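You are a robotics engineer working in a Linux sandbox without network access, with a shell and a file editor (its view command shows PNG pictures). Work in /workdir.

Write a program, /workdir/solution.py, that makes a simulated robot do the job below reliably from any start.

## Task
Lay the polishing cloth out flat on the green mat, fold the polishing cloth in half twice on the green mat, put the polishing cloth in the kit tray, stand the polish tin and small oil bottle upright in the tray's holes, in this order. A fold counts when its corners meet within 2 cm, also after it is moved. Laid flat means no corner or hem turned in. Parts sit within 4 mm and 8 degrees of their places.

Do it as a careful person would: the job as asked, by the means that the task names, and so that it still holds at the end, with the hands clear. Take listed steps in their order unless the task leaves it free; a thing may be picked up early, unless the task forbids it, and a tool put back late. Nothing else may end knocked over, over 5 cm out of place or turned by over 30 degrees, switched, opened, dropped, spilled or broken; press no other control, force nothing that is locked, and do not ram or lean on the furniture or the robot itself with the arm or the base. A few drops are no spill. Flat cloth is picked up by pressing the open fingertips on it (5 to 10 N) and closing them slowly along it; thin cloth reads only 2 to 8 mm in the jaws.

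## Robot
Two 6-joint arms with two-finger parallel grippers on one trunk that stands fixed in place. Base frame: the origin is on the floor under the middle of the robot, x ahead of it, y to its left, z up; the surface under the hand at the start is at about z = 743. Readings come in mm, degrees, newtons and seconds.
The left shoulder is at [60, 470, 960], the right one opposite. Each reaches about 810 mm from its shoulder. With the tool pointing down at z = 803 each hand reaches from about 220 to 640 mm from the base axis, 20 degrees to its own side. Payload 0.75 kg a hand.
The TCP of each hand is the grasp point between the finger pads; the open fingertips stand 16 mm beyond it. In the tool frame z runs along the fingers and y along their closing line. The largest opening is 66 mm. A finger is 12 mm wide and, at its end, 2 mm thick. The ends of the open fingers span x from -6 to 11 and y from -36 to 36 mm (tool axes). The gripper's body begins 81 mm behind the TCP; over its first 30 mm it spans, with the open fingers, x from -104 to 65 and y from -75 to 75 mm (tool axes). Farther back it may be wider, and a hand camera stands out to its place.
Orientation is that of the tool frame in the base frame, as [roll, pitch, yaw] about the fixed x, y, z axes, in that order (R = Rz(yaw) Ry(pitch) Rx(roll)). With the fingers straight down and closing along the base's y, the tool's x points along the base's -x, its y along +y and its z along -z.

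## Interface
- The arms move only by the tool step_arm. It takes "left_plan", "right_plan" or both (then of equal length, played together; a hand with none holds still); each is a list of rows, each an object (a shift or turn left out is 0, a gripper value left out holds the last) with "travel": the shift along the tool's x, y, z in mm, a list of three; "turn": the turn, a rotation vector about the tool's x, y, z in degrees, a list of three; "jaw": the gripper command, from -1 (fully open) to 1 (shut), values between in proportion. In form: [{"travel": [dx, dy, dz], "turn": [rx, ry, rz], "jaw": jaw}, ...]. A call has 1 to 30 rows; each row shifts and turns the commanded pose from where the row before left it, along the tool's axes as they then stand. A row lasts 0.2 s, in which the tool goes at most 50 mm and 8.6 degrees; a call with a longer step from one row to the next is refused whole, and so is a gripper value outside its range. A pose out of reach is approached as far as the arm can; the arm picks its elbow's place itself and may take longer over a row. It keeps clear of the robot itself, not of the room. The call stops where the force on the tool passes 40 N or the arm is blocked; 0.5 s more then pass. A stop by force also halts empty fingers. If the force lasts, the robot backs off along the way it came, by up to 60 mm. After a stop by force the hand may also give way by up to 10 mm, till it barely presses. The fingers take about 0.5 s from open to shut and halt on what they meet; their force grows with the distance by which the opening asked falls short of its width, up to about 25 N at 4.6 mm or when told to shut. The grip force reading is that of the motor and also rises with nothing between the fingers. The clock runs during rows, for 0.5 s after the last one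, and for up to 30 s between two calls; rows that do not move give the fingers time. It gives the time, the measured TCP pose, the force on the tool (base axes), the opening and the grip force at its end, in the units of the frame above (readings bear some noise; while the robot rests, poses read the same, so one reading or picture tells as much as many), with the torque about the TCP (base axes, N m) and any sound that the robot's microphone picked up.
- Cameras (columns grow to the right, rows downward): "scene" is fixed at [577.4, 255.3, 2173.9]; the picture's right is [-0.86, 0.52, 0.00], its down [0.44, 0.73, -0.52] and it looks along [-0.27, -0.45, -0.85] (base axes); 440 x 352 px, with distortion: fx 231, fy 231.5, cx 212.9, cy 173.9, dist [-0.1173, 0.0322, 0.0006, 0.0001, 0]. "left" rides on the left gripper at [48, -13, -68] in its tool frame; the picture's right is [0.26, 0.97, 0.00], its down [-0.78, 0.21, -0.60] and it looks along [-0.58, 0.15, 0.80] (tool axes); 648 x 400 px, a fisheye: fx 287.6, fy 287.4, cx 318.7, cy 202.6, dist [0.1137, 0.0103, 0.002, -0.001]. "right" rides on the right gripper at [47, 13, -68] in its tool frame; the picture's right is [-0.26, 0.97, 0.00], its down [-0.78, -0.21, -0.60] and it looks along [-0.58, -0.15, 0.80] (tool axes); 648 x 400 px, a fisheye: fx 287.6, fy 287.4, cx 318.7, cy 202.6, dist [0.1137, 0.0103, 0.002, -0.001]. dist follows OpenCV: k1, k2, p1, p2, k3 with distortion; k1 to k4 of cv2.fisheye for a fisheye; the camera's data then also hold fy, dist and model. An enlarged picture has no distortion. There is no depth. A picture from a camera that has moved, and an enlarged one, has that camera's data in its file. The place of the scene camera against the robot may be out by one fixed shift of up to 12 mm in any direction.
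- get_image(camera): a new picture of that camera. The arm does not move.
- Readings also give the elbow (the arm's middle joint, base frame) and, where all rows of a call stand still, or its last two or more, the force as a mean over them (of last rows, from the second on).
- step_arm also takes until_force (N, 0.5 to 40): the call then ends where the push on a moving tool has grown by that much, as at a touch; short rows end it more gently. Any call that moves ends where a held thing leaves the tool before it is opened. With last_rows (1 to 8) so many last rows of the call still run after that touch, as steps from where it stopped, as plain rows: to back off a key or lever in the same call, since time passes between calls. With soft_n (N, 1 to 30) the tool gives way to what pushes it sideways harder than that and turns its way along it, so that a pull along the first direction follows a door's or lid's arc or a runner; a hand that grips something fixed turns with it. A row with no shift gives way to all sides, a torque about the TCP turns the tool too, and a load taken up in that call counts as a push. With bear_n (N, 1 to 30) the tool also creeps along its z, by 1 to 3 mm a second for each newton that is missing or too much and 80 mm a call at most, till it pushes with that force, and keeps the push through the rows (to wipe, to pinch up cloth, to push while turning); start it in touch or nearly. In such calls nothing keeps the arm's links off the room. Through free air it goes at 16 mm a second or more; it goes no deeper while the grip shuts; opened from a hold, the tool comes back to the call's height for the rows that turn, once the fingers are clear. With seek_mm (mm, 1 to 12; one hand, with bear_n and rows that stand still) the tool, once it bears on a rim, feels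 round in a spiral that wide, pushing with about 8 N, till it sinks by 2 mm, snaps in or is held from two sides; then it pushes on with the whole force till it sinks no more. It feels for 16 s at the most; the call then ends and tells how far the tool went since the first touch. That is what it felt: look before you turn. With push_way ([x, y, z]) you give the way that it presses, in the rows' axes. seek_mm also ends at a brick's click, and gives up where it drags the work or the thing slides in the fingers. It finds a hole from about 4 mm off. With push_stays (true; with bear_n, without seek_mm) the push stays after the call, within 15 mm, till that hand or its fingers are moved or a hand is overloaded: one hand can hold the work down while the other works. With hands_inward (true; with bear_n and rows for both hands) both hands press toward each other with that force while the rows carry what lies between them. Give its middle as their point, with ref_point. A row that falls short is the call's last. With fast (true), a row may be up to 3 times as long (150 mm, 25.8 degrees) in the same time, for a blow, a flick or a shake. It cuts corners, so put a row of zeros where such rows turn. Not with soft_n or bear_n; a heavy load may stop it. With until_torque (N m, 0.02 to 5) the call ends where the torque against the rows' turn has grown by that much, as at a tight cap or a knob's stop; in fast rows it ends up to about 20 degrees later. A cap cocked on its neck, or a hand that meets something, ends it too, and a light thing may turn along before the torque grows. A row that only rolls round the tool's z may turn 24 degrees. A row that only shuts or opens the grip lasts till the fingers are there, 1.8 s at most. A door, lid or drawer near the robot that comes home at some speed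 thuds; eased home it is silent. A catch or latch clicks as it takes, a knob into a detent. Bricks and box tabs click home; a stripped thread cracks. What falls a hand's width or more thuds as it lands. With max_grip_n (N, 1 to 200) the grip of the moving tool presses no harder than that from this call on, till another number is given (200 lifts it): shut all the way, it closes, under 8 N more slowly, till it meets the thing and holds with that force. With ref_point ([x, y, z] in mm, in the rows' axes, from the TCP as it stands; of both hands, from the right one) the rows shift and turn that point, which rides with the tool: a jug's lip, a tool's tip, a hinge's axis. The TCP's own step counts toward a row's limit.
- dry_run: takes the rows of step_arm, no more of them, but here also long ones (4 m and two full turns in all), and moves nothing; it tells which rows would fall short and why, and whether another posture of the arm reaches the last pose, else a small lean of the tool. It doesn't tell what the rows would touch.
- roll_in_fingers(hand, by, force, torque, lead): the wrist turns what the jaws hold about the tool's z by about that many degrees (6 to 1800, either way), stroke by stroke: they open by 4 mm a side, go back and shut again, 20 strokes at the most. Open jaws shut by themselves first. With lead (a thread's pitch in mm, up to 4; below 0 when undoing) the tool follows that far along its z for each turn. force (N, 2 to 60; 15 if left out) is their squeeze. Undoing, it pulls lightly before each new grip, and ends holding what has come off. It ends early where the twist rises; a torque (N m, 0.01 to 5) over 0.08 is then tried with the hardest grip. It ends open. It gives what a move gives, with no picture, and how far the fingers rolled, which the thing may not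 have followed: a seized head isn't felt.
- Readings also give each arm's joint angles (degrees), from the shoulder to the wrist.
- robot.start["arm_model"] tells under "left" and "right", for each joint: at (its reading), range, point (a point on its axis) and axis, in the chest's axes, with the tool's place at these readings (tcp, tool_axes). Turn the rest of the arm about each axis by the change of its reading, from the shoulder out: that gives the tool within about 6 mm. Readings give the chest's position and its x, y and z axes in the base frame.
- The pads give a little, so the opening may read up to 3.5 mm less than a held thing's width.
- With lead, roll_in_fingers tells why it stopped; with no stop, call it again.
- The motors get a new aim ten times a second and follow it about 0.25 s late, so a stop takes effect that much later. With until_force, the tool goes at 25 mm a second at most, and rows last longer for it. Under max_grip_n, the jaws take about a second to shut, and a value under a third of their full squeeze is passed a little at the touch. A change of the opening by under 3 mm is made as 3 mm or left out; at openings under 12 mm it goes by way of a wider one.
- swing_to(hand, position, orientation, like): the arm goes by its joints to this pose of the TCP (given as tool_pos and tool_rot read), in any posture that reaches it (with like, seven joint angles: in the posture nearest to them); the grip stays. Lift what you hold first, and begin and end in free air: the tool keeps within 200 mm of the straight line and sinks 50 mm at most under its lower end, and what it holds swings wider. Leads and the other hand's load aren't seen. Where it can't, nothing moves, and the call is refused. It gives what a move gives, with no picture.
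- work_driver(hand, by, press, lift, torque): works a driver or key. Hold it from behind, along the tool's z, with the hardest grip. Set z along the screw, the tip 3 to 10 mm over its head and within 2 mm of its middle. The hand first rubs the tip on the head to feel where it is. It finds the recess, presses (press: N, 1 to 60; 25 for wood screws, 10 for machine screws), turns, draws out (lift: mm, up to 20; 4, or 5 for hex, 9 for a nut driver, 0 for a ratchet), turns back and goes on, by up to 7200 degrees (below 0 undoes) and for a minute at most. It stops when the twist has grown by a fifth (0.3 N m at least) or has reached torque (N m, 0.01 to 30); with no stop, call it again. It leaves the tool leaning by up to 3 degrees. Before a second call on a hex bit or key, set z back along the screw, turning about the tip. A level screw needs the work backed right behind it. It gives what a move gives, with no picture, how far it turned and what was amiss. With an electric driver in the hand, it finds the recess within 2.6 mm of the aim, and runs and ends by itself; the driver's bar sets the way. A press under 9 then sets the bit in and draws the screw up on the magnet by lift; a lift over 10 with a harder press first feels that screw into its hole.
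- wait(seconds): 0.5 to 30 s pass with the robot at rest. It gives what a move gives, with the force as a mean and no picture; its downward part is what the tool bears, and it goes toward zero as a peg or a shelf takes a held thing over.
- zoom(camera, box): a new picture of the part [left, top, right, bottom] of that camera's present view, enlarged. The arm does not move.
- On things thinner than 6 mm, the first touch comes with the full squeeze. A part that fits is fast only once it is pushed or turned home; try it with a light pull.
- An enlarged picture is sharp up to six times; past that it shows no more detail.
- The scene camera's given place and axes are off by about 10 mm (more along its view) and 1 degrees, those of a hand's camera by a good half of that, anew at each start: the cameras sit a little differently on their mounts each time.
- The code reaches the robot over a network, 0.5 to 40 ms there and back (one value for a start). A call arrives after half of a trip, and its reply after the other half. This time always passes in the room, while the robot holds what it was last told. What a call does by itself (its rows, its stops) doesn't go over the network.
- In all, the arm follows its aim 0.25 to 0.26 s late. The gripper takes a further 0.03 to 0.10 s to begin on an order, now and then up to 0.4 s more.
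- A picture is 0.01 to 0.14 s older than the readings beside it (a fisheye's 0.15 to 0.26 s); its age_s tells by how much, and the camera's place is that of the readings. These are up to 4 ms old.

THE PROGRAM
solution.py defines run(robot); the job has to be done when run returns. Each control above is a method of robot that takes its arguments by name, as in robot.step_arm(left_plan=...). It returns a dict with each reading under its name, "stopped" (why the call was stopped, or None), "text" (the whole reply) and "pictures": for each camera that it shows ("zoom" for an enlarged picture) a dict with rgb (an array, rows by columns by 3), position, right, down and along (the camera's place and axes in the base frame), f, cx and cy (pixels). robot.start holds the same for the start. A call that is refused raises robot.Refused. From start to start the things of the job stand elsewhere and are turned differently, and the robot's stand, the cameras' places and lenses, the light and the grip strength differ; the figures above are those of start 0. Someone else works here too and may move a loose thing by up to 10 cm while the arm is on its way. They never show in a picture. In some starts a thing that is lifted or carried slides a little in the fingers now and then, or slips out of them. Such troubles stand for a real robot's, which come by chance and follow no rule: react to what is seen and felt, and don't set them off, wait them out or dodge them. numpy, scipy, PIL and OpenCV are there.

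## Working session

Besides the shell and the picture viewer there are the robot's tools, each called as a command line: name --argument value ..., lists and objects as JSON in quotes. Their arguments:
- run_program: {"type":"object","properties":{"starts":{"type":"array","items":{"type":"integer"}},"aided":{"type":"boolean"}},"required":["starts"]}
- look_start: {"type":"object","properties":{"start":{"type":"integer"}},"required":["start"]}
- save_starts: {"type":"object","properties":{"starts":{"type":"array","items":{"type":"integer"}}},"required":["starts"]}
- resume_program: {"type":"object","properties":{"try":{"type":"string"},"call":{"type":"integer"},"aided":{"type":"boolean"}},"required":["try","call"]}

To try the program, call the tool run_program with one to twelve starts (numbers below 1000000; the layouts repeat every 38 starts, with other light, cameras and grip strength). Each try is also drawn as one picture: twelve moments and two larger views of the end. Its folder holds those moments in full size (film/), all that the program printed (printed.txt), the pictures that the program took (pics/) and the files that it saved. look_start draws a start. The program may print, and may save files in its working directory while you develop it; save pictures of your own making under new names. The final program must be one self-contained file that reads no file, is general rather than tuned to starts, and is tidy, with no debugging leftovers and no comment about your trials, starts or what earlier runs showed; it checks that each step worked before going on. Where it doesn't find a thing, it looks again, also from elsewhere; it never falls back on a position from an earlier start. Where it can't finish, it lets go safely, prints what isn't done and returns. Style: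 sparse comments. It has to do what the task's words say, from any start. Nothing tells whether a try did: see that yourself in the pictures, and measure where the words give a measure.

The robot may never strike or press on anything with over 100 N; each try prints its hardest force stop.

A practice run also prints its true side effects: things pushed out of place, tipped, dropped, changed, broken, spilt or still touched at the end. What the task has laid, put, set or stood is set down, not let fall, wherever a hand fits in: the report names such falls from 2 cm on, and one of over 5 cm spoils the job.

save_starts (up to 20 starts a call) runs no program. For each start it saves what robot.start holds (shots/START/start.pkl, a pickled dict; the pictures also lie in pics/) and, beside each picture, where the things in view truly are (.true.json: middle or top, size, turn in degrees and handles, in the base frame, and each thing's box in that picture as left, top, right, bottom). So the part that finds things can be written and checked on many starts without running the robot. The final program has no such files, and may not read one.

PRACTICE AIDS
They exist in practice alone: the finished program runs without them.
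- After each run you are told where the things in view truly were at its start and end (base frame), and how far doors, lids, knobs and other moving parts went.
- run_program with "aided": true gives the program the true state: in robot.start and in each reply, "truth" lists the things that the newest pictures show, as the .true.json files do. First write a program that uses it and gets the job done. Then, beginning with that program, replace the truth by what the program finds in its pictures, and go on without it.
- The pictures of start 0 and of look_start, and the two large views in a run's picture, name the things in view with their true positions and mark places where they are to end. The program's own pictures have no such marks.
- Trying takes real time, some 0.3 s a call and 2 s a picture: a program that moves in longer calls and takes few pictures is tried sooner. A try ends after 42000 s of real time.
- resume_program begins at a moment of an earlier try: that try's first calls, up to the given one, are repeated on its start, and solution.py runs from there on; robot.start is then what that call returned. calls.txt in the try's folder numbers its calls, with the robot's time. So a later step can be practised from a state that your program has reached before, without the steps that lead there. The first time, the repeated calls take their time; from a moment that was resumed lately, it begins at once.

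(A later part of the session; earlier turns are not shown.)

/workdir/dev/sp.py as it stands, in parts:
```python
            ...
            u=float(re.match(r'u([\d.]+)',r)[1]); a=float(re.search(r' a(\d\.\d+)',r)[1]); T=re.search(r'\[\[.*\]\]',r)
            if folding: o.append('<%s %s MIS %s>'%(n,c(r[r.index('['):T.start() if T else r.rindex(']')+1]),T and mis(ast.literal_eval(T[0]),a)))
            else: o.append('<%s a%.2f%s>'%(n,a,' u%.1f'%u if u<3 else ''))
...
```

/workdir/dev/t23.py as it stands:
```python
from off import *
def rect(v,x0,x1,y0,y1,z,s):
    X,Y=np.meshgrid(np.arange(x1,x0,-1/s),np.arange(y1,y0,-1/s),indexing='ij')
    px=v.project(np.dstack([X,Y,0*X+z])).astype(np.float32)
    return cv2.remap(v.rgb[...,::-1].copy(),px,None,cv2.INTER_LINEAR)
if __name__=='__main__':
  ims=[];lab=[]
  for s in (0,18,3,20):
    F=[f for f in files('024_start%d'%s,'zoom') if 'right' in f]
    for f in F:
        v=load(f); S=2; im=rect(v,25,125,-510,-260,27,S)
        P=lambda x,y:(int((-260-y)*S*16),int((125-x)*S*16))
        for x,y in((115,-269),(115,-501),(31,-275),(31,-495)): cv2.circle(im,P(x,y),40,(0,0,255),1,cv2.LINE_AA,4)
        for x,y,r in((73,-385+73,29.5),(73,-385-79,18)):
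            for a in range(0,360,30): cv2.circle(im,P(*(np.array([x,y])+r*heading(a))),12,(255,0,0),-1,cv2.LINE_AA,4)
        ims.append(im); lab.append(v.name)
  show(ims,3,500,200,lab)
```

run_program --starts '[10,7,20,3,11,26,13,14]' --aided true

```text
start 10: the program ran to its end; ended at 392 s after 255 calls; force stops 0; side effects: none; picture: runs/072_start10/film.png
truly, at the start (base frame, mm): polishing cloth middle [373.0, -40.0, 757.0], its own corners [[345.0, 59.0, 753.0], [378.0, -47.0, 744.0], [452.0, -190.0, 747.0], [308.0, 12.0, 744.0]], 27% lying open; green mat top [393.0, -19.0, 743.0], turned -90.0 degrees; kit tray top [314.0, -404.0, 745.0], turned -90.0 degrees; polish tin middle [247.0, 307.0, 754.0], turned 86.0 degrees; small oil bottle middle [528.0, 299.0, 777.0], turned 171.0 degrees; kit tray middle [353.0, -404.0, 755.0], turned -90.0 degrees
truly, at the end (base frame, mm): polishing cloth middle [442.0, -23.0, 748.0], its own corners [[568.0, -68.0, 746.0], [463.0, 91.0, 756.0], [531.0, 66.0, 744.0], [548.0, -33.0, 756.0]], 36% lying open; green mat top [393.0, -19.0, 743.0], turned -90.0 degrees; kit tray top [314.0, -404.0, 745.0], turned -90.0 degrees; polish tin middle [247.0, 307.0, 754.0], turned 86.0 degrees; small oil bottle middle [528.0, 299.0, 777.0], turned 171.0 degrees; four-slot shelf middle [383.0, 680.0, 746.0], turned -90.0 degrees; three-slot shelf middle [473.0, 680.0, 746.0], turned -90.0 degrees; kit tray middle [353.0, -404.0, 755.0], turned -90.0 degrees

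start 7: the program ran to its end; ended at 258 s after 175 calls; force stops 0; side effects: none; picture: runs/072_start7/film.png
truly, at the start (base frame, mm): polishing cloth middle [419.0, -140.0, 759.0], its own corners [[383.0, -40.0, 744.0], [418.0, -135.0, 744.0], [520.0, -235.0, 744.0], [349.0, -121.0, 744.0]], 27% lying open; green mat top [393.0, -69.0, 743.0], turned -90.0 degrees; kit tray top [314.0, -454.0, 745.0], turned -90.0 degrees; polish tin middle [251.0, 242.0, 754.0], turned 137.0 degrees; small oil bottle middle [504.0, 246.0, 777.0], turned 69.0 degrees; kit tray middle [353.0, -454.0, 755.0], turned -90.0 degrees
truly, at the end (base frame, mm): polishing cloth middle [434.0, 3.0, 748.0], its own corners [[520.0, 73.0, 748.0], [493.0, 84.0, 744.0], [530.0, 68.0, 744.0], [510.0, 89.0, 744.0]], 27% lying open; green mat top [393.0, -69.0, 743.0], turned -90.0 degrees; kit tray top [314.0, -454.0, 745.0], turned -90.0 degrees; polish tin middle [251.0, 242.0, 754.0], turned 137.0 degrees; small oil bottle middle [504.0, 246.0, 777.0], turned 69.0 degrees; kit tray middle [353.0, -454.0, 755.0], turned -90.0 degrees

start 20: the program ran to its end; ended at 190 s after 128 calls; force stops 0; side effects: none; picture: runs/072_start20/film.png
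truly, at the start (base frame, mm): polishing cloth middle [432.0, 46.0, 760.0], its own corners [[352.0, 112.0, 744.0], [425.0, 29.0, 744.0], [572.0, 14.0, 744.0], [357.0, 48.0, 753.0]], 21% lying open; green mat top [443.0, 81.0, 743.0], turned -90.0 degrees; kit tray top [364.0, -304.0, 745.0], turned -90.0 degrees; polish tin middle [618.0, 404.0, 754.0], turned -167.0 degrees; small oil bottle middle [300.0, 378.0, 777.0], turned -22.0 degrees; kit tray middle [403.0, -304.0, 755.0], turned -90.0 degrees
truly, at the end (base frame, mm): polishing cloth middle [382.0, 22.0, 751.0], its own corners [[416.0, -54.0, 744.0], [432.0, -74.0, 748.0], [447.0, -72.0, 744.0], [434.0, -59.0, 744.0]], 23% lying open; green mat top [443.0, 81.0, 743.0], turned -90.0 degrees; kit tray top [364.0, -304.0, 745.0], turned -90.0 degrees; polish tin middle [618.0, 404.0, 754.0], turned -167.0 degrees; small oil bottle middle [300.0, 378.0, 777.0], turned -22.0 degrees; kit tray middle [403.0, -304.0, 755.0], turned -90.0 degrees

start 3: the program ran to its end; ended at 273 s after 192 calls; force stops 0; side effects: none; picture: runs/072_start3/film.png
truly, at the start (base frame, mm): polishing cloth middle [380.0, 110.0, 761.0], its own corners [[317.0, 189.0, 744.0], [388.0, 115.0, 744.0], [488.0, 10.0, 744.0], [319.0, 130.0, 748.0]], 21% lying open; green mat top [443.0, 131.0, 743.0], turned -90.0 degrees; kit tray top [364.0, -254.0, 745.0], turned -90.0 degrees; polish tin middle [497.0, 422.0, 754.0], turned 90.0 degrees; small oil bottle middle [262.0, 423.0, 777.0], turned -114.0 degrees; kit tray middle [403.0, -254.0, 755.0], turned -90.0 degrees
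truly, at the end (base frame, mm): polishing cloth middle [375.0, -248.0, 748.0], its own corners [[461.0, -181.0, 746.0], [443.0, -185.0, 772.0], [458.0, -171.0, 749.0], [457.0, -172.0, 747.0]], 26% lying open; green mat top [443.0, 131.0, 743.0], turned -90.0 degrees; kit tray top [364.0, -254.0, 745.0], turned -90.0 degrees; polish tin middle [497.0, 422.0, 754.0], turned 90.0 degrees; small oil bottle middle [262.0, 423.0, 777.0], turned -114.0 degrees; kit tray middle [403.0, -254.0, 755.0], turned -90.0 degrees; teal dowel middle [352.0, -599.0, 783.0], turned -90.0 degrees; teal dowel middle [390.0, -599.0, 783.0], turned -90.0 degrees; teal dowel middle [428.0, -599.0, 783.0], turned -90.0 degrees; teal dowel middle [466.0, -599.0, 783.0], turned -90.0 degrees; dowel holder middle [428.0, -599.0, 751.0], turned -90.0 degrees; teal dowel middle [504.0, -599.0, 783.0], turned -90.0 degrees

start 11: the program ran to its end; ended at 226 s after 164 calls; force stops 0; side effects: none; picture: runs/072_start11/film.png
truly, at the start (base frame, mm): polishing cloth middle [401.0, -46.0, 757.0], its own corners [[327.0, 48.0, 744.0], [412.0, -49.0, 744.0], [512.0, -138.0, 744.0], [331.0, -57.0, 744.0]], 27% lying open; green mat top [393.0, 31.0, 743.0], turned -90.0 degrees; kit tray top [314.0, -354.0, 745.0], turned -90.0 degrees; polish tin middle [355.0, 324.0, 754.0], turned 81.0 degrees; small oil bottle middle [434.0, 327.0, 777.0], turned 94.0 degrees; kit tray middle [353.0, -354.0, 755.0], turned -90.0 degrees
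truly, at the end (base frame, mm): polishing cloth middle [394.0, 0.0, 750.0], its own corners [[316.0, 136.0, 751.0], [332.0, -171.0, 749.0], [304.0, -149.0, 744.0], [328.0, 169.0, 744.0]], 47% lying open; green mat top [393.0, 31.0, 743.0], turned -90.0 degrees; kit tray top [314.0, -354.0, 745.0], turned -90.0 degrees; polish tin middle [355.0, 324.0, 754.0], turned 81.0 degrees; small oil bottle middle [434.0, 327.0, 777.0], turned 94.0 degrees; kit tray middle [353.0, -354.0, 755.0], turned -90.0 degrees

start 26: the program ran to its end; ended at 227 s after 158 calls; force stops 0; side effects: none; picture: runs/072_start26/film.png
truly, at the start (base frame, mm): polishing cloth middle [347.0, 136.0, 759.0], its own corners [[265.0, 191.0, 744.0], [342.0, 139.0, 744.0], [487.0, 90.0, 744.0], [275.0, 114.0, 744.0]], 27% lying open; green mat top [393.0, 131.0, 743.0], turned -90.0 degrees; kit tray top [314.0, -254.0, 745.0], turned -90.0 degrees; polish tin middle [280.0, 436.0, 754.0], turned 155.0 degrees; small oil bottle middle [506.0, 416.0, 777.0], turned 86.0 degrees; kit tray middle [353.0, -254.0, 755.0], turned -90.0 degrees
truly, at the end (base frame, mm): polishing cloth middle [429.0, 56.0, 744.0], its own corners [[578.0, -115.0, 753.0], [600.0, 203.0, 745.0], [274.0, 229.0, 746.0], [262.0, -88.0, 750.0]], 98% lying open; green mat top [393.0, 131.0, 743.0], turned -90.0 degrees; kit tray top [314.0, -254.0, 745.0], turned -90.0 degrees; polish tin middle [280.0, 436.0, 754.0], turned 155.0 degrees; small oil bottle middle [506.0, 416.0, 777.0], turned 86.0 degrees; kit tray middle [353.0, -254.0, 755.0], turned -90.0 degrees; teak offcut middle [768.0, -229.0, 751.0], turned -102.0 degrees; enamel can middle [778.0, -369.0, 767.0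], turned -81.0 degrees; toy paint can middle [758.0, -469.0, 775.0], turned -103.0 degrees

start 13: the program ran to its end; ended at 219 s after 157 calls; force stops 0; side effects: care cloth is still touched; picture: runs/072_start13/film.png
truly, at the start (base frame, mm): polishing cloth middle [407.0, -146.0, 760.0], its own corners [[326.0, -82.0, 744.0], [421.0, -142.0, 744.0], [540.0, -179.0, 744.0], [332.0, -149.0, 744.0]], 22% lying open; green mat top [393.0, -69.0, 743.0], turned -90.0 degrees; kit tray top [314.0, -454.0, 745.0], turned -90.0 degrees; polish tin middle [275.0, 218.0, 754.0], turned -99.0 degrees; small oil bottle middle [470.0, 242.0, 777.0], turned -6.0 degrees; kit tray middle [353.0, -454.0, 755.0], turned -90.0 degrees; teak offcut middle [768.0, -429.0, 751.0], turned -102.0 degrees
truly, at the end (base frame, mm): polishing cloth middle [353.0, -30.0, 755.0], its own corners [[359.0, 67.0, 744.0], [362.0, -11.0, 745.0], [343.0, 35.0, 744.0], [394.0, 47.0, 745.0]], 21% lying open; green mat top [393.0, -69.0, 743.0], turned -90.0 degrees; kit tray top [314.0, -454.0, 745.0], turned -90.0 degrees; polish tin middle [275.0, 218.0, 754.0], turned -99.0 degrees; small oil bottle middle [470.0, 242.0, 777.0], turned -6.0 degrees; kit tray middle [353.0, -454.0, 755.0], turned -90.0 degrees

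start 14: the program ran to its end; ended at 200 s after 142 calls; force stops 0; side effects: care cloth is still touched; picture: runs/072_start14/film.png
truly, at the start (base frame, mm): polishing cloth middle [422.0, -79.0, 758.0], its own corners [[333.0, -19.0, 744.0], [397.0, -102.0, 744.0], [575.0, -129.0, 744.0], [355.0, -93.0, 744.0]], 25% lying open; green mat top [393.0, -19.0, 743.0], turned -90.0 degrees; kit tray top [314.0, -404.0, 745.0], turned -90.0 degrees; polish tin middle [271.0, 295.0, 754.0], turned -60.0 degrees; small oil bottle middle [562.0, 282.0, 777.0], turned 4.0 degrees; kit tray middle [353.0, -404.0, 755.0], turned -90.0 degrees
truly, at the end (base frame, mm): polishing cloth middle [424.0, -12.0, 757.0], its own corners [[416.0, 111.0, 744.0], [360.0, 58.0, 744.0], [473.0, -60.0, 746.0], [490.0, 7.0, 744.0]], 27% lying open; green mat top [393.0, -19.0, 743.0], turned -90.0 degrees; kit tray top [314.0, -404.0, 745.0], turned -90.0 degrees; polish tin middle [271.0, 295.0, 754.0], turned -60.0 degrees; small oil bottle middle [562.0, 282.0, 777.0], turned 4.0 degrees; kit tray middle [353.0, -404.0, 755.0], turned -90.0 degrees
```

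```bash
cd /workdir/dev; sed -i "s/if folding: o.append('<%s %s MIS %s>'%(n,c(r\[r.index('\['):T.start() if T else r.rindex('\]')+1\]),/if folding: o.append('<%s MIS %s>'%(n,/" sp.py; python3 sp.py '072*'; python3 t64.py '072*' h; for d in ../runs/072*; do echo $(basename $d | cut -c10-) $(grep fit_end $d/log.txt | cut -d']' -f2- | sed 's/fit_end//'); done; python3 t43.py '072*' 'CHECKPOINT flat' 110 190 1 4
```

```text
10: <34 a0.27> p11[1.5 1.8] lay164/157 <73 a0.62> p22[28.9 1.9] layFAIL272/265 <135 a0.64> p21[1.2 1.3] lay260/245 <173 a0.99 u0.7> p22[1.9 1.8] fold <208 MIS [65, 44]> p11[5.1 5.5] fold <237 MIS 190> t392
11: <34 a0.28> p11[1.6 1.6] lay264/262 <71 a0.98 u1.4> STOP78  the arm would meet the robot's body; short by 4.0 STOP90  the arm would meet the robot's body; short by 5.0 STOP92  the arm would meet the robot's body; short by 3.0 STOP94  the arm would meet the robot's body; short by 15. STOP96  the arm would meet the robot's body; short by 4.0 p11[1.6 1.6] lay264/276 <127 a1.00 u0.5> p22[1.6 1.2] fold <164 MIS [35, 35]> foldFAIL t225
13: <34 a0.23> p22[1.4 1.7] lay268/260 <87 a0.98 u1.0> p22[1.4 1.4] fold <131 MIS [42, 39]> p11[5.4 7.8] foldFAIL STOP155  the arm would meet the robot's body; short by 4.0 t217
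14: <34 a0.26> p12[1.5 1.7] lay284/282 <81 a0.99 u0.5> p22[1.7 1.5] fold <118 MIS [14, 9]> p11[7.4 4.9] foldFAIL STOP140  the arm would meet the robot's body; short by 13. t198
20: <34 a0.21> p12[1.6 2.0] lay280/295 <74 a0.98 u0.5> p22[1.6 1.6] fold <105 MIS [3, 10]> p11[5.5 9.8] foldFAIL t182
26: <38 a0.27> p21[1.5 1.8] lay272/239 <77 a0.98 u0.5> p22[1.6 1.9] lay280/261 <103 a0.99 u0.7> p22[29.0 0.9] foldFAIL t217
3: <38 a0.21> p11[1.5 1.5] lay260/292 <75 a0.98 u0.5> p22[1.8 1.8] fold <129 MIS [7, 35]> p11[5.1 5.7] fold <159 MIS 34> p1[66.0 2.0] pack <192 MIS 31> t272
7: <38 a0.27> p22[1.5 1.1] lay284/262 <68 a0.99 u0.6> p22[1.5 1.5] lay272/262 <104 a0.99 u0.5> p22[1.5 1.9] fold <153 MIS [20, 26]> p11[6.5 4.9] foldFAIL t250
10 [-4. 2.5] true [4. 6.4] 0.5 [ 5.5 -38.5] true [ 1. 44.9] -0.2
11 [ -1. -11.5] true [ 2.2 -5.1] -0.7 [ 1. -31.5] true [ 3.2 26.9] -0.3
13 [-4. 1.] true [-0.5 -1.8] 0.2 [ 0.5 -22.5] true [ 2. 20.2] 0.6
14 [-1.5 5. ] true [ 2.3 -5.6] -0.9 [1.5 2.5] true [ 1.3 -8.1] -1.4
20 [-12. -16.5] true [-1.3 -1.7] 0.0 [2. 2.] true [-2.3 -4.2] -0.6
26
3 [-6. -8.] true [-2.4 -1. ] -0.3 [ 3. -1.5] true [-3.4 1. ] -0.8
7 [-12.5 11. ] true [-1.2 0.3] -0.3 [ 3. 14.5] true [ -3.2 -14.7] -0.5
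7Traceback (most recent call last):
  File "/workdir/dev/t64.py", line 23, in <module>
    if len(sys.argv)>2: o.append('H '+f(hang[idx]))
                                        ~~~~^^^^^
TypeError: 'NoneType' object is not subscriptable
```

View /workdir/pics/a.png

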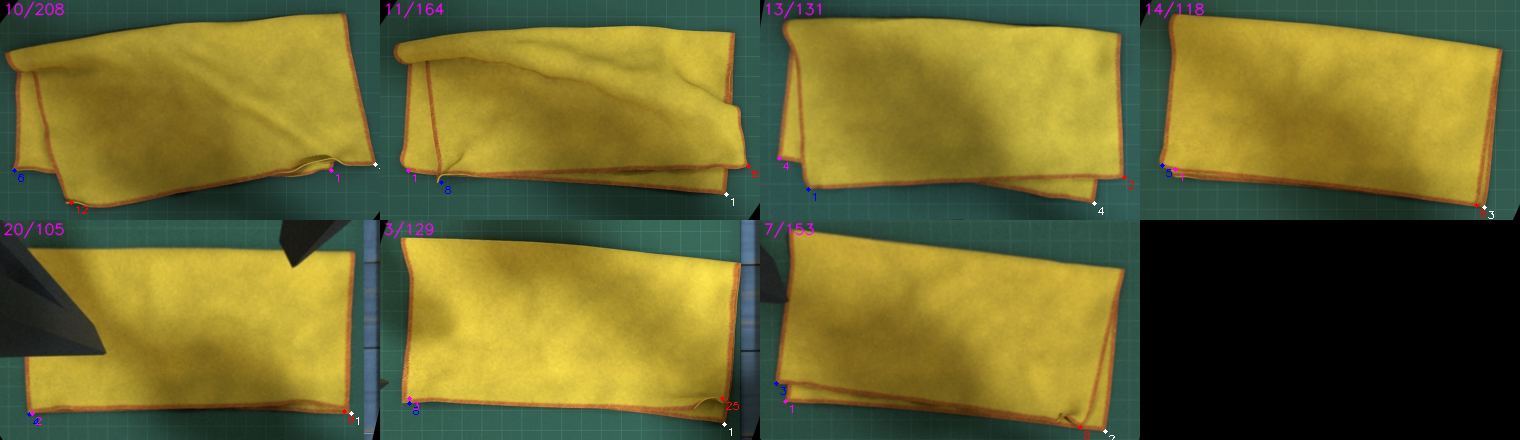

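```bash
cd /workdir; wc -l src/*; cat src/f_cloth.py
```

```text
  151 src/a_geometry.py
  185 src/b_arm.py
  172 src/c_view.py
  354 src/d_rig.py
  190 src/e_clothsight.py
  366 src/f_cloth.py
  107 src/g_kitsight.py
  178 src/h_kit.py
 1703 total
# ---------------------------------------------------------------- handling the cloth

def bar_poses(rows, grips):
    """Poses of hands that hold the ends of a line; rows: x, y, z, bearing, length, pitch."""
    rows = np.reshape(rows, (-1, 6))
    turns = rot_z(rows[:, 3]) @ turn_about(0, rows[:, 5])
    return {hand: frame(rows[:, :3] + SIDE[hand] * rows[:, 4:5] / 2 * turns[:, :, 0], turns @ grips[hand])
            for hand in HANDS}


class ClothWork:
    """Looks at the cloth, spreads it, folds it and packs it."""

    TRIES = 16
    PINCH_GAP = 20.0
    # how far a pinch's middle lies inside the hem, and how far from a corner
    HEM_DEPTH = 2.5
    CREASE_DEPTH = 13.0
    EAR = 28.0
    # the way of a hem that is folded over: distance short of the other hem, height, pitch
    ARC = [(158, 165, 0), (135, 135, -5), (90, 92, -10), (50, 50, -10), (24, 26, -10)]
    # the way of a crease that is laid down: distance from its place, height
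    DESCENT = [(205, 180), (195, 160), (135, 125), (38, 30), (0, 11)]

    def __init__(self, rig):
        self.rig = rig
        self.arms = rig.arms
        self.extent = box_of((0, 0), MAT_HALF - 40)
        self.side = 1 if rig.front[1] > 0 else -1
        self.place = self.best_place()

    def survey(self):
        """The cloth as both hands see it."""
        rig = self.rig
        for spare in (2, 1, 0):
            poses = {hand: arm.home for hand, arm in self.arms.items()}
            for hand in ("right", "left", "right"):
                pose = rig.lookout(hand, self.extent, partner=poses[OTHER[hand]])
                poses[hand] = poses[hand] if pose is None else pose
            rig.swing(poses, dict.fromkeys(HANDS, FULL_GAP))
            views = {hand: rig.look(hand) for hand in HANDS}
            centre = self.extent.mean(0)
            sheets = {hand: ClothMap(view, centre) for hand, view in views.items()}
            if min(sheet.area for sheet in sheets.values()) < 3000:
                self.extent = box_of(centre / 2, MAT_HALF + 60)
                continue
            aimed, self.extent = self.extent, hull_of(Patch(list(sheets.values())).ring, 15)
            missed = max(rig.hidden(hand, poses[hand][None], self.extent, self.arms[OTHER[hand]].goal) for hand in HANDS)
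            if missed == 0 or norm(hull_of(aimed, 0) - self.extent).mean() < 25 or not spare:
                return Patch([ClothMap(rig.zoom(hand, views[hand], hull_of(sheet.points(), 25)), centre)
                              for hand, sheet in sheets.items()])
        raise Failure("the polishing cloth was not found")

    def pinch_options(self, hand, point, inward, turn=0.0, tilt=None):
        """The poses for a pinch at a point with the jaws closing along inward, and their costs.

        The wrist is to have room for a turn afterwards. With a tilt asked for, the jaws keep square and level."""
        arm, yaw = self.arms[hand], bearing(inward) - 90
        skew, roll, leeway = (30, 1.5, 45) if tilt is None else (0, 0, 15)
        flips, skews, tilts = (a.ravel() for a in np.meshgrid([1, -1], np.arange(-skew, skew + 1, 10), np.arange(-42, 43, 6)))
        yaws = yaw + 90 * (1 - flips) + skews
        points = point + 4 * np.sign(tilts)[:, None] * heading(yaws)
        poses = frame(np.c_[points, 1 + 6 * np.abs(np.sin(np.radians(tilts)))],
                      rot_vec(at(roll * heading(yaw), 0)) @ rot_z(yaws) @ rot_y(180 - tilts))
        twists = wrap(yaws - arm.outward(point)) + np.c_[[0, turn + arm.outward(point) + SIDE[hand] * 55]]
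        costs = ((flips * tilts - (tilt or 0)) / leeway) ** 2 + (skews / 35) ** 2 + ((twists / 160) ** 8).sum(0)
        ok = self.rig.clear_above(hand, poses) & (arm.solve(poses)[:, 1] < arm.high[1] - 1.5)
        return poses[ok], costs[ok]

    def pair_option(self, aims):
        """The cost and the poses of the best pinch by both hands."""
        poses, costs = zip(*(self.pinch_options(hand, *aims[hand]) for hand in HANDS))
        left, right = (self.arms[hand].solve(T) for hand, T in zip(HANDS, poses))
        total = np.where(self.rig.apart({"left": left[:, None], "right": right}) > 14, np.add.outer(*costs), np.inf)
        if not np.isfinite(total).any():
            return np.inf, None
        return total.min(), {hand: T[i] for hand, T, i in zip(HANDS, poses, np.unravel_index(total.argmin(), total.shape))}

    def pinch(self, poses, edges, ways, gap=PINCH_GAP, hold=0.0, press=7.0):
        """Presses the open fingertips on hems and closes them; tells whether all hands hold some cloth.

        Each hand has a point of its edge and the way inward, or a corner and also the way along the hem.
        A hand that fails tries again with a deeper bite."""
        rig, empty = self.rig, dict(poses)

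        def above(height):
            return {hand: shifted(T, height * UP) for hand, T in empty.items()}

        rig.withdraw([hand for hand in HANDS if hand not in poses])
        rig.swing(above(65), dict.fromkeys(poses, gap))
        for deeper, roll in ((0, 0), (1, 3), (3, -3), (5, 1)):
            gap += deeper
            for hand, pose in empty.items():
                edge, inward = self.find_edge(hand, edges[hand], ways[hand]), ways[hand][0]
                empty[hand] = frame(pose[:3, 3] + at(edge - edges[hand] + deeper / 2 * inward, 0),
                                    rot_vec(at(-roll * perp(inward), 0)) @ pose[:3, :3])
                edges[hand] = edge
            rig.move(above(16), 70, dict.fromkeys(empty, gap), rest=1, close=True)
            rig.trim(empty)
            rig.move(above(0), 30, close=True)
            self.scoop(empty, ways, gap, hold, press)
            empty = {hand: T for hand, T in empty.items() if self.arms[hand].gap < 0.9}
            if not empty:
                break
            rig.move({hand: shifted(self.arms[hand].target, -12 * UP) for hand in empty}, 50, close=True)
            rig.jaws(empty, [14, gap])
            rig.move({hand: [above(12)[hand], above(55)[hand]] for hand in empty}, 80, close=True)
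        return not empty and self.holding(poses)

    def scoop(self, poses, ways, gap, hold, press):
        """Closes the jaws on the mat with the inner fingers all but standing still, and lifts the hands a little."""
        rig, share = self.rig, np.arange(1, 13) / 12
        strides = {hand: at(0.4 * gap * T[:2, 1] * np.round(T[:2, 1] @ ways[hand][0]), 0) for hand, T in poses.items()}
        joints = {hand: self.arms[hand].solve(np.array([shifted(T, k * strides[hand]) for k in share])) for hand, T in poses.items()}
        rig.jaws(poses, [gap] * 2, [press / 2, press])
        rig.follow(joints, dict.fromkeys(poses, gap + (hold - gap) * share[1::2].repeat(2)), press)
        rig.jaws(poses, [hold] * 3, [press, press, 0])
        rig.move({hand: shifted(T, strides[hand] + 20 * UP) for hand, T in poses.items()}, 60, close=True)

    def find_edge(self, hand, guess, ways):
        """The hem or corner below a hand, where its own camera shows it; else the guess."""
        sheet = ClothMap(self.rig.look(hand), guess)
        corner = sheet.corner(guess, ways, 20) if len(ways) == 2 else None
        guess = guess if corner is None else corner
        return guess + (sheet.border(guess + 24 * sum(ways[1:]), ways[0], 20) or 0) * ways[0]

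    def holding(self, hands=HANDS):
        return all(0.3 < self.arms[hand].gap < 15 for hand in hands)

    def carry(self, ways, speed, ease=True):
        """Takes the hands along their ideal ways; tells whether they still hold the cloth."""
        return not self.rig.move(self.rig.steer(ways), speed, ease=ease) and self.holding(ways)

    def attempt(self, step, *arguments):
        """Runs a step and leaves the hands free, whatever comes of it; tells whether it worked."""
        try:
            return step(*arguments)
        except Failure as failure:
            print("Trying again:", failure)
            return False
        finally:
            self.let_down()

    def let_down(self):
        """Draws what the hands still hold out on the mat, and frees them."""
        holders = [hand for hand in HANDS if self.holding([hand])]
        shut = [hand for hand in HANDS if hand not in holders and self.arms[hand].gap < 15]
        if shut:
            self.rig.jaws(shut, [self.PINCH_GAP])
        if holders:
            self.rig.withdraw([hand for hand in HANDS if hand not in holders])
            middle = np.mean([self.arms[hand].target[:3, 3] for hand in holders], 0)
            end = self.place + [-120, 170 * np.mean([SIDE[hand] for hand in holders])]
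            shift = at((end - middle[:2]) * min(middle[2] / 250, 1), 15 - middle[2])
            with contextlib.suppress(Failure):
                self.carry({hand: shifted(self.arms[hand].target, shift) for hand in holders}, 120)
            self.release(holders, -np.eye(2)[0] * (middle[2] > 50))
        if holders or shut:
            self.extent = box_of((0, 0), MAT_HALF - 40)

    def release(self, hands, onward):
        """Opens the jaws, keeping the lower fingertip at its height, and draws them off the cloth."""
        rig = self.rig
        poses = {hand: self.arms[hand].target for hand in hands}
        gaps = np.array([14, 20, 26, 26, 26])
        rig.follow({hand: self.arms[hand].solve(np.array([shifted(T, at(onward * gap / 5, 1 + gap / 2 * abs(T[2, 1]))) for gap in gaps]))
                    for hand, T in poses.items()}, dict.fromkeys(hands, gaps))
        rig.move(rig.steer({hand: [shifted(self.arms[hand].target, at(26 * onward, z)) for z in (3, 60)] for hand in hands}), 70, close=True)

    def best_place(self):
        """The place on the mat for the open cloth's middle from which the hands best take its far corners."""
        free, wanted = MAT_HALF - CLOTH / 2 - 8, self.rig.front - [15, 0]

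        def cost(place):
            options = [self.pinch_options(hand, place + [CLOTH / 2 + slack, SIDE[hand] * (CLOTH / 2 - self.EAR)], heading(180))
                       for hand in HANDS for slack in (-4, 8)]
            return norm(place - wanted) / 100 + sum(costs.min(initial=5) for _, costs in options)

        return min(np.clip(wanted, -free, free) + np.outer(np.arange(0, 90, 15), [0, -self.side]), key=cost)

    @property
    def bar(self):
        """The line between the hands, as a row for bar_poses."""
        left, right = (self.arms[hand].target[:3, 3] for hand in HANDS)
        return np.r_[(left + right) / 2, 90 + wrap(bearing(left - right) - 90), norm(left - right), 0]

    def hem_pinch(self, views, shunned):
        """The pinch of the best stretch of hem at both ends, how the hands sit on it, and its length."""
        choices = []
        for spots in views:
            first, last, length, worth = spots.runs()
            fresh = np.prod([1 - 0.6 * (norm(spots.points - p) < 15) for p in [(1e3, 1e3), *shunned]], 0)
            ease = {hand: fresh * np.interp(norm(spots.points - arm.root), [590, 660, 715], [1, 0.85, 0])
                    for hand, arm in self.arms.items()}
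            for sense, ends in ((1, (first, last)), (-1, (last, first))):
                turns = wrap(90 - bearing(spots.points[ends[0]] - spots.points[ends[1]]))
                score = worth * ease["left"][ends[0]] * ease["right"][ends[1]] * np.interp(np.abs(turns), [0, 95, 120], [1, 0.85, 0])
                for _ in range(5):
                    k = np.argmax(score)
                    holds = {hand: spots.hold(i[k], sense * SIDE[hand]) for hand, i in zip(HANDS, ends)}
                    choices.append((score[k], sense, holds, length[k]))
                    score = score * (np.abs(first - first[k]) + np.abs(last - last[k]) > 8)
        for score, sense, holds, length in sorted(choices, key=lambda choice: -choice[0]):
            edges, ways = ({hand: hold[k] for hand, hold in holds.items()} for k in (0, 1))
            yaws = {hand: bearing(sense * perp(ways[hand][0])) for hand in HANDS}
            cost, poses = self.pair_option({
                hand: (edges[hand] + [self.HEM_DEPTH, self.EAR][:len(ways[hand])] @ ways[hand], ways[hand][0], wrap(90 - yaw))
                for hand, yaw in yaws.items()})
            if cost < 2.5 and score > 0.02:
                return poses, edges, ways, {hand: rot_z(-yaws[hand]) @ T[:3, :3] for hand, T in poses.items()}, length
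        return None

    def lay_out(self, poses, edges, ways, grips, length):
        """Hangs the cloth by a hem, draws that taut, and lays the cloth down toward the robot."""
        if not self.pinch(poses, edges, ways):
            return False
        end = self.place - [CLOTH / 2 - 16, 0]
        first, span = self.bar, max(min(length, 270) - 20, self.bar[4] - 10)
        aside = max(abs(end[1] - arm.root[1]) for arm in self.arms.values()) - span / 2
        reach = np.sqrt(np.interp(span, [120, 250], [720, 755]) ** 2 - aside ** 2)
        start = np.array([min(end[0] + 410, self.arms["left"].root[0] + reach), end[1]])
        top = np.r_[start, CLOTH + 35, 90, span, 0]
        share = np.linspace(0, 1, 9)[1:, None] ** [1.8, 1, 0.7, 1, 1, 1]
        if not self.carry(bar_poses(first + share * (top - first), grips), 150):
            return False
        taut = span
        while span < taut + 10 and span < 400:
            span += 22
            if not self.carry(bar_poses([*top[:4], span, 0], grips), 60, False):
                return False
            taut = norm((self.arms["left"].pose - self.arms["right"].pose)[:3, 3])
        hang = np.hypot(CLOTH, CLOTH - min(taut + 20, CLOTH)) + max(taut - CLOTH, 0) / 2
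        way = [(start[0] - 5, min(hang + 5, top[2]), 0), (start[0] - 100, hang - 45, 0), (end[0] + 55, 32, -35), (end[0], 11, -35)]
        if not self.carry(bar_poses([(x, end[1], z, 90, taut + 2, pitch) for x, z, pitch in way], grips), 110):
            return False
        self.release(HANDS, np.array([-1.0, 0.0]))
        self.extent = box_of(self.place, [CLOTH / 2 + 15] * 2)
        return True

    def corner_pinch(self, views, shunned):
        """The best pinch by one hand, at a corner if there is one."""
        choices = []
        for spots, (hand, arm) in itertools.product(views, self.arms.items()):
            score = (0.02 + spots.grade) * (0.3 + ndimage.maximum_filter1d(spots.corner, 11, mode="wrap"))
            score *= np.prod([1 - 0.6 * (norm(spots.points - p) < 15) for p in [(1e3, 1e3), *shunned]], 0)
            score *= np.interp(norm(spots.points - arm.root), [400, 590, 700], [1, 0.9, 0])
            for i in np.argsort(-score)[:12:4]:
                poses, costs = self.pinch_options(hand, spots.points[i] + self.HEM_DEPTH * spots.inward[i], spots.inward[i])
                if len(poses):
                    choices.append((score[i], hand, poses[np.argmin(costs)], spots.points[i], spots.inward[[i]]))
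        if not choices:
            raise Failure("the polishing cloth is out of reach")
        return max(choices, key=lambda choice: choice[0])[1:]

    def trail(self, hand, pose, edge, ways, gap=PINCH_GAP):
        """Hangs the cloth from one hand and draws it out along the mat, to bring other hems to light."""
        if self.pinch({hand: pose}, {hand: edge}, {hand: ways}, gap=gap):
            arm = self.arms[hand]
            points = [at(edge, 250), at(arm.root + 700 * unit(self.place + [40, 0] - arm.root), 440),
                      at(self.place + [-90, SIDE[hand] * 150], 75)]
            self.carry({hand: [hand_pose(p, arm.outward(p)) for p in points]}, 150)

    def unpack(self, point, tray):
        """Takes the cloth out of the tray again, by a pinch near this point."""
        inside = np.clip((apply(np.linalg.inv(tray), at(point, 0)) - WELL)[:2], 45 - WELL_HALF, WELL_HALF - 45)
        point = apply(tray, WELL + at(inside, TRAY_FLOOR + 1))
        hand = self.rig.nearer(point)
        yaw = self.arms[hand].outward(point)
        with self.rig.touching("tray"):
            self.trail(hand, hand_pose(point, yaw), point[:2], heading([yaw + 90]), 44)

    def spread(self):
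        """Works the cloth till it lies flat on the mat."""
        shunned, areas = [], []
        for attempt in range(self.TRIES):
            patch = self.survey()
            if patch.unevenness < 1 + 0.03 * attempt and (np.abs(patch.ring) < MAT_HALF + 3).all():
                return patch
            views = [Spots(*patch.sheets), Spots(*patch.sheets[::-1])]
            areas.append(patch.area / CLOTH ** 2)
            stuck = len(areas) > 2 and max(areas[-2:]) < min(areas[-3] + 0.04, 0.75)
            plan = None if stuck else self.hem_pinch(views, shunned)
            if plan is None:
                plan = self.corner_pinch(views, shunned)
                self.attempt(self.trail, *plan)
                areas, shunned = [], [*shunned, plan[2]]
            elif self.attempt(self.lay_out, *plan):
                shunned = []
            else:
                areas, shunned = [], shunned + [T[:2, 3] for T in plan[0].values()]
        raise Failure("the polishing cloth could not be laid flat")

    def fold_over(self, patch):
        """Takes the two far corners and lays them on the near ones."""
        rig = self.rig
        side = np.argmin(patch.inward[:, 0])
        onward = patch.inward[side]
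        ways = {hand: np.array([onward, SIDE[hand] * perp(onward)]) for hand in HANDS}
        corners = dict(zip(HANDS, patch.corners[[side - 3, side]]))
        _, poses = self.pair_option({hand: (corners[hand] + [self.HEM_DEPTH, self.EAR] @ ways[hand], onward) for hand in HANDS})
        if not poses or not self.pinch(poses, corners, ways):
            return False
        first = self.bar
        grips = {hand: rot_z(-first[3]) @ T[:3, :3] for hand, T in poses.items()}
        aside = (first[:2] - np.mean(list(corners.values()), 0)) @ perp(onward)
        end = np.clip(rig.front - [110, 35 * self.side], [15, 178] - MAT_HALF, MAT_HALF - 178)
        if not self.carry(bar_poses([end[0] + 153, end[1], 232, 90, first[4] - 1, 0], grips), 100):
            return False
        onward = heading(180)
        for stage in (self.ARC[:3], self.ARC[3:]):
            end, onward = fit_end([ClothMap(rig.look(hand), end) for hand in HANDS], end, onward, patch.sides[side - 2])
            rows = [(*end + aside * perp(onward) - short * onward, z, bearing(onward) - 90, first[4] - 1, pitch)
                    for short, z, pitch in stage]
            if not self.carry(bar_poses(rows, grips), 90):
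                return False
        rig.trim(HANDS)
        if not self.carry(bar_poses([*rows[-1][:2] + 12 * onward, 9, *rows[-1][3:]], grips), 40, False):
            return False
        self.release(HANDS, 0.4 * onward)
        self.extent = box_of(end - CLOTH / 4 * onward, [CLOTH / 4 + 20, CLOTH / 2 + 20])
        return True

    def fold_hanging(self, patch):
        """Lifts the cloth by the ends of the crease, so that the halves hang side by side, and lays them down."""
        side = np.argmax(self.side * patch.inward[:, 1])
        lengthwise = perp(unit(patch.inward[side - 1] - patch.inward[side - 3]))
        edges, ways = ({hand: values[side - 2 + SIDE[hand]] for hand in HANDS} for values in (patch.middles, patch.inward[:, None]))
        _, poses = self.pair_option({hand: (edges[hand] + self.CREASE_DEPTH * ways[hand][0], lengthwise, -90 * self.side,
                                            self.side * 24 + SIDE[hand] * 12) for hand in HANDS})
        if not poses or not self.pinch(poses, edges, ways, 60, 5.2, 3.5):
            return False
        first = self.bar
        grips = {hand: rot_z(-first[3]) @ T[:3, :3] for hand, T in poses.items()}
        centre = self.rig.front + [0, 15 - 15 * self.side]
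        rows = [(centre[0] + short - CLOTH / 4 + 16, centre[1], z, 90, first[4] + 1, -35) for short, z in self.DESCENT]
        for row in ((*first[:2], 185, *first[3:]), rows[0]):
            if not self.carry(bar_poses(row, grips), 90):
                return False
            self.rig.pause(1.0)
        if not self.carry(bar_poses(rows[1:], grips), 60):
            return False
        self.release(HANDS, heading(180))
        self.extent = box_of(centre, [CLOTH / 4 + 20] * 2)
        return True

    def pack(self, patch, tray):
        """Draws the folded cloth by the middle of its last fold over the tray's rim into the well."""
        rig, well = self.rig, apply(tray, WELL)[:2]
        hand = rig.nearer(well)
        side = np.argmax(patch.inward[:, 0])
        edge, inward = patch.middles[side], patch.inward[side]
        poses, costs = self.pinch_options(hand, edge + 4 * inward, inward, 90, 0)
        if not len(poses) or not self.pinch({hand: poses[np.argmin(costs)]}, {hand: edge}, {hand: inward[None]}, gap=36):
            return False
        grip = rot_z(-bearing(-inward)) @ self.arms[hand].target[:3, :3]
        across = tray[:2, 1] * np.sign(tray[:2, 1] @ (well - patch.centre))
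        bends = np.array([patch.centre, patch.centre - 70 * inward, well - 0.85 * norm(well - patch.centre) * across, well - 120 * across, well])
        track = BPoly(bends[:, None], [0, 1])
        share = np.linspace(0, 1, 12)[1:]
        ahead = unit(track(share, 1))
        points = track(share) + (norm(edge - patch.centre) - 14) * ahead
        heights = np.interp((points - well) @ across, [-190, -135, -40, 45], [35, TRAY_TOP + 33, TRAY_TOP + 28, TRAY_FLOOR + 16])
        with rig.touching("tray"):
            laid = self.carry({hand: frame(np.c_[points, heights], rot_z(bearing(ahead)) @ grip)}, 70)
            self.release([hand], 0.4 * across)
        return laid
```

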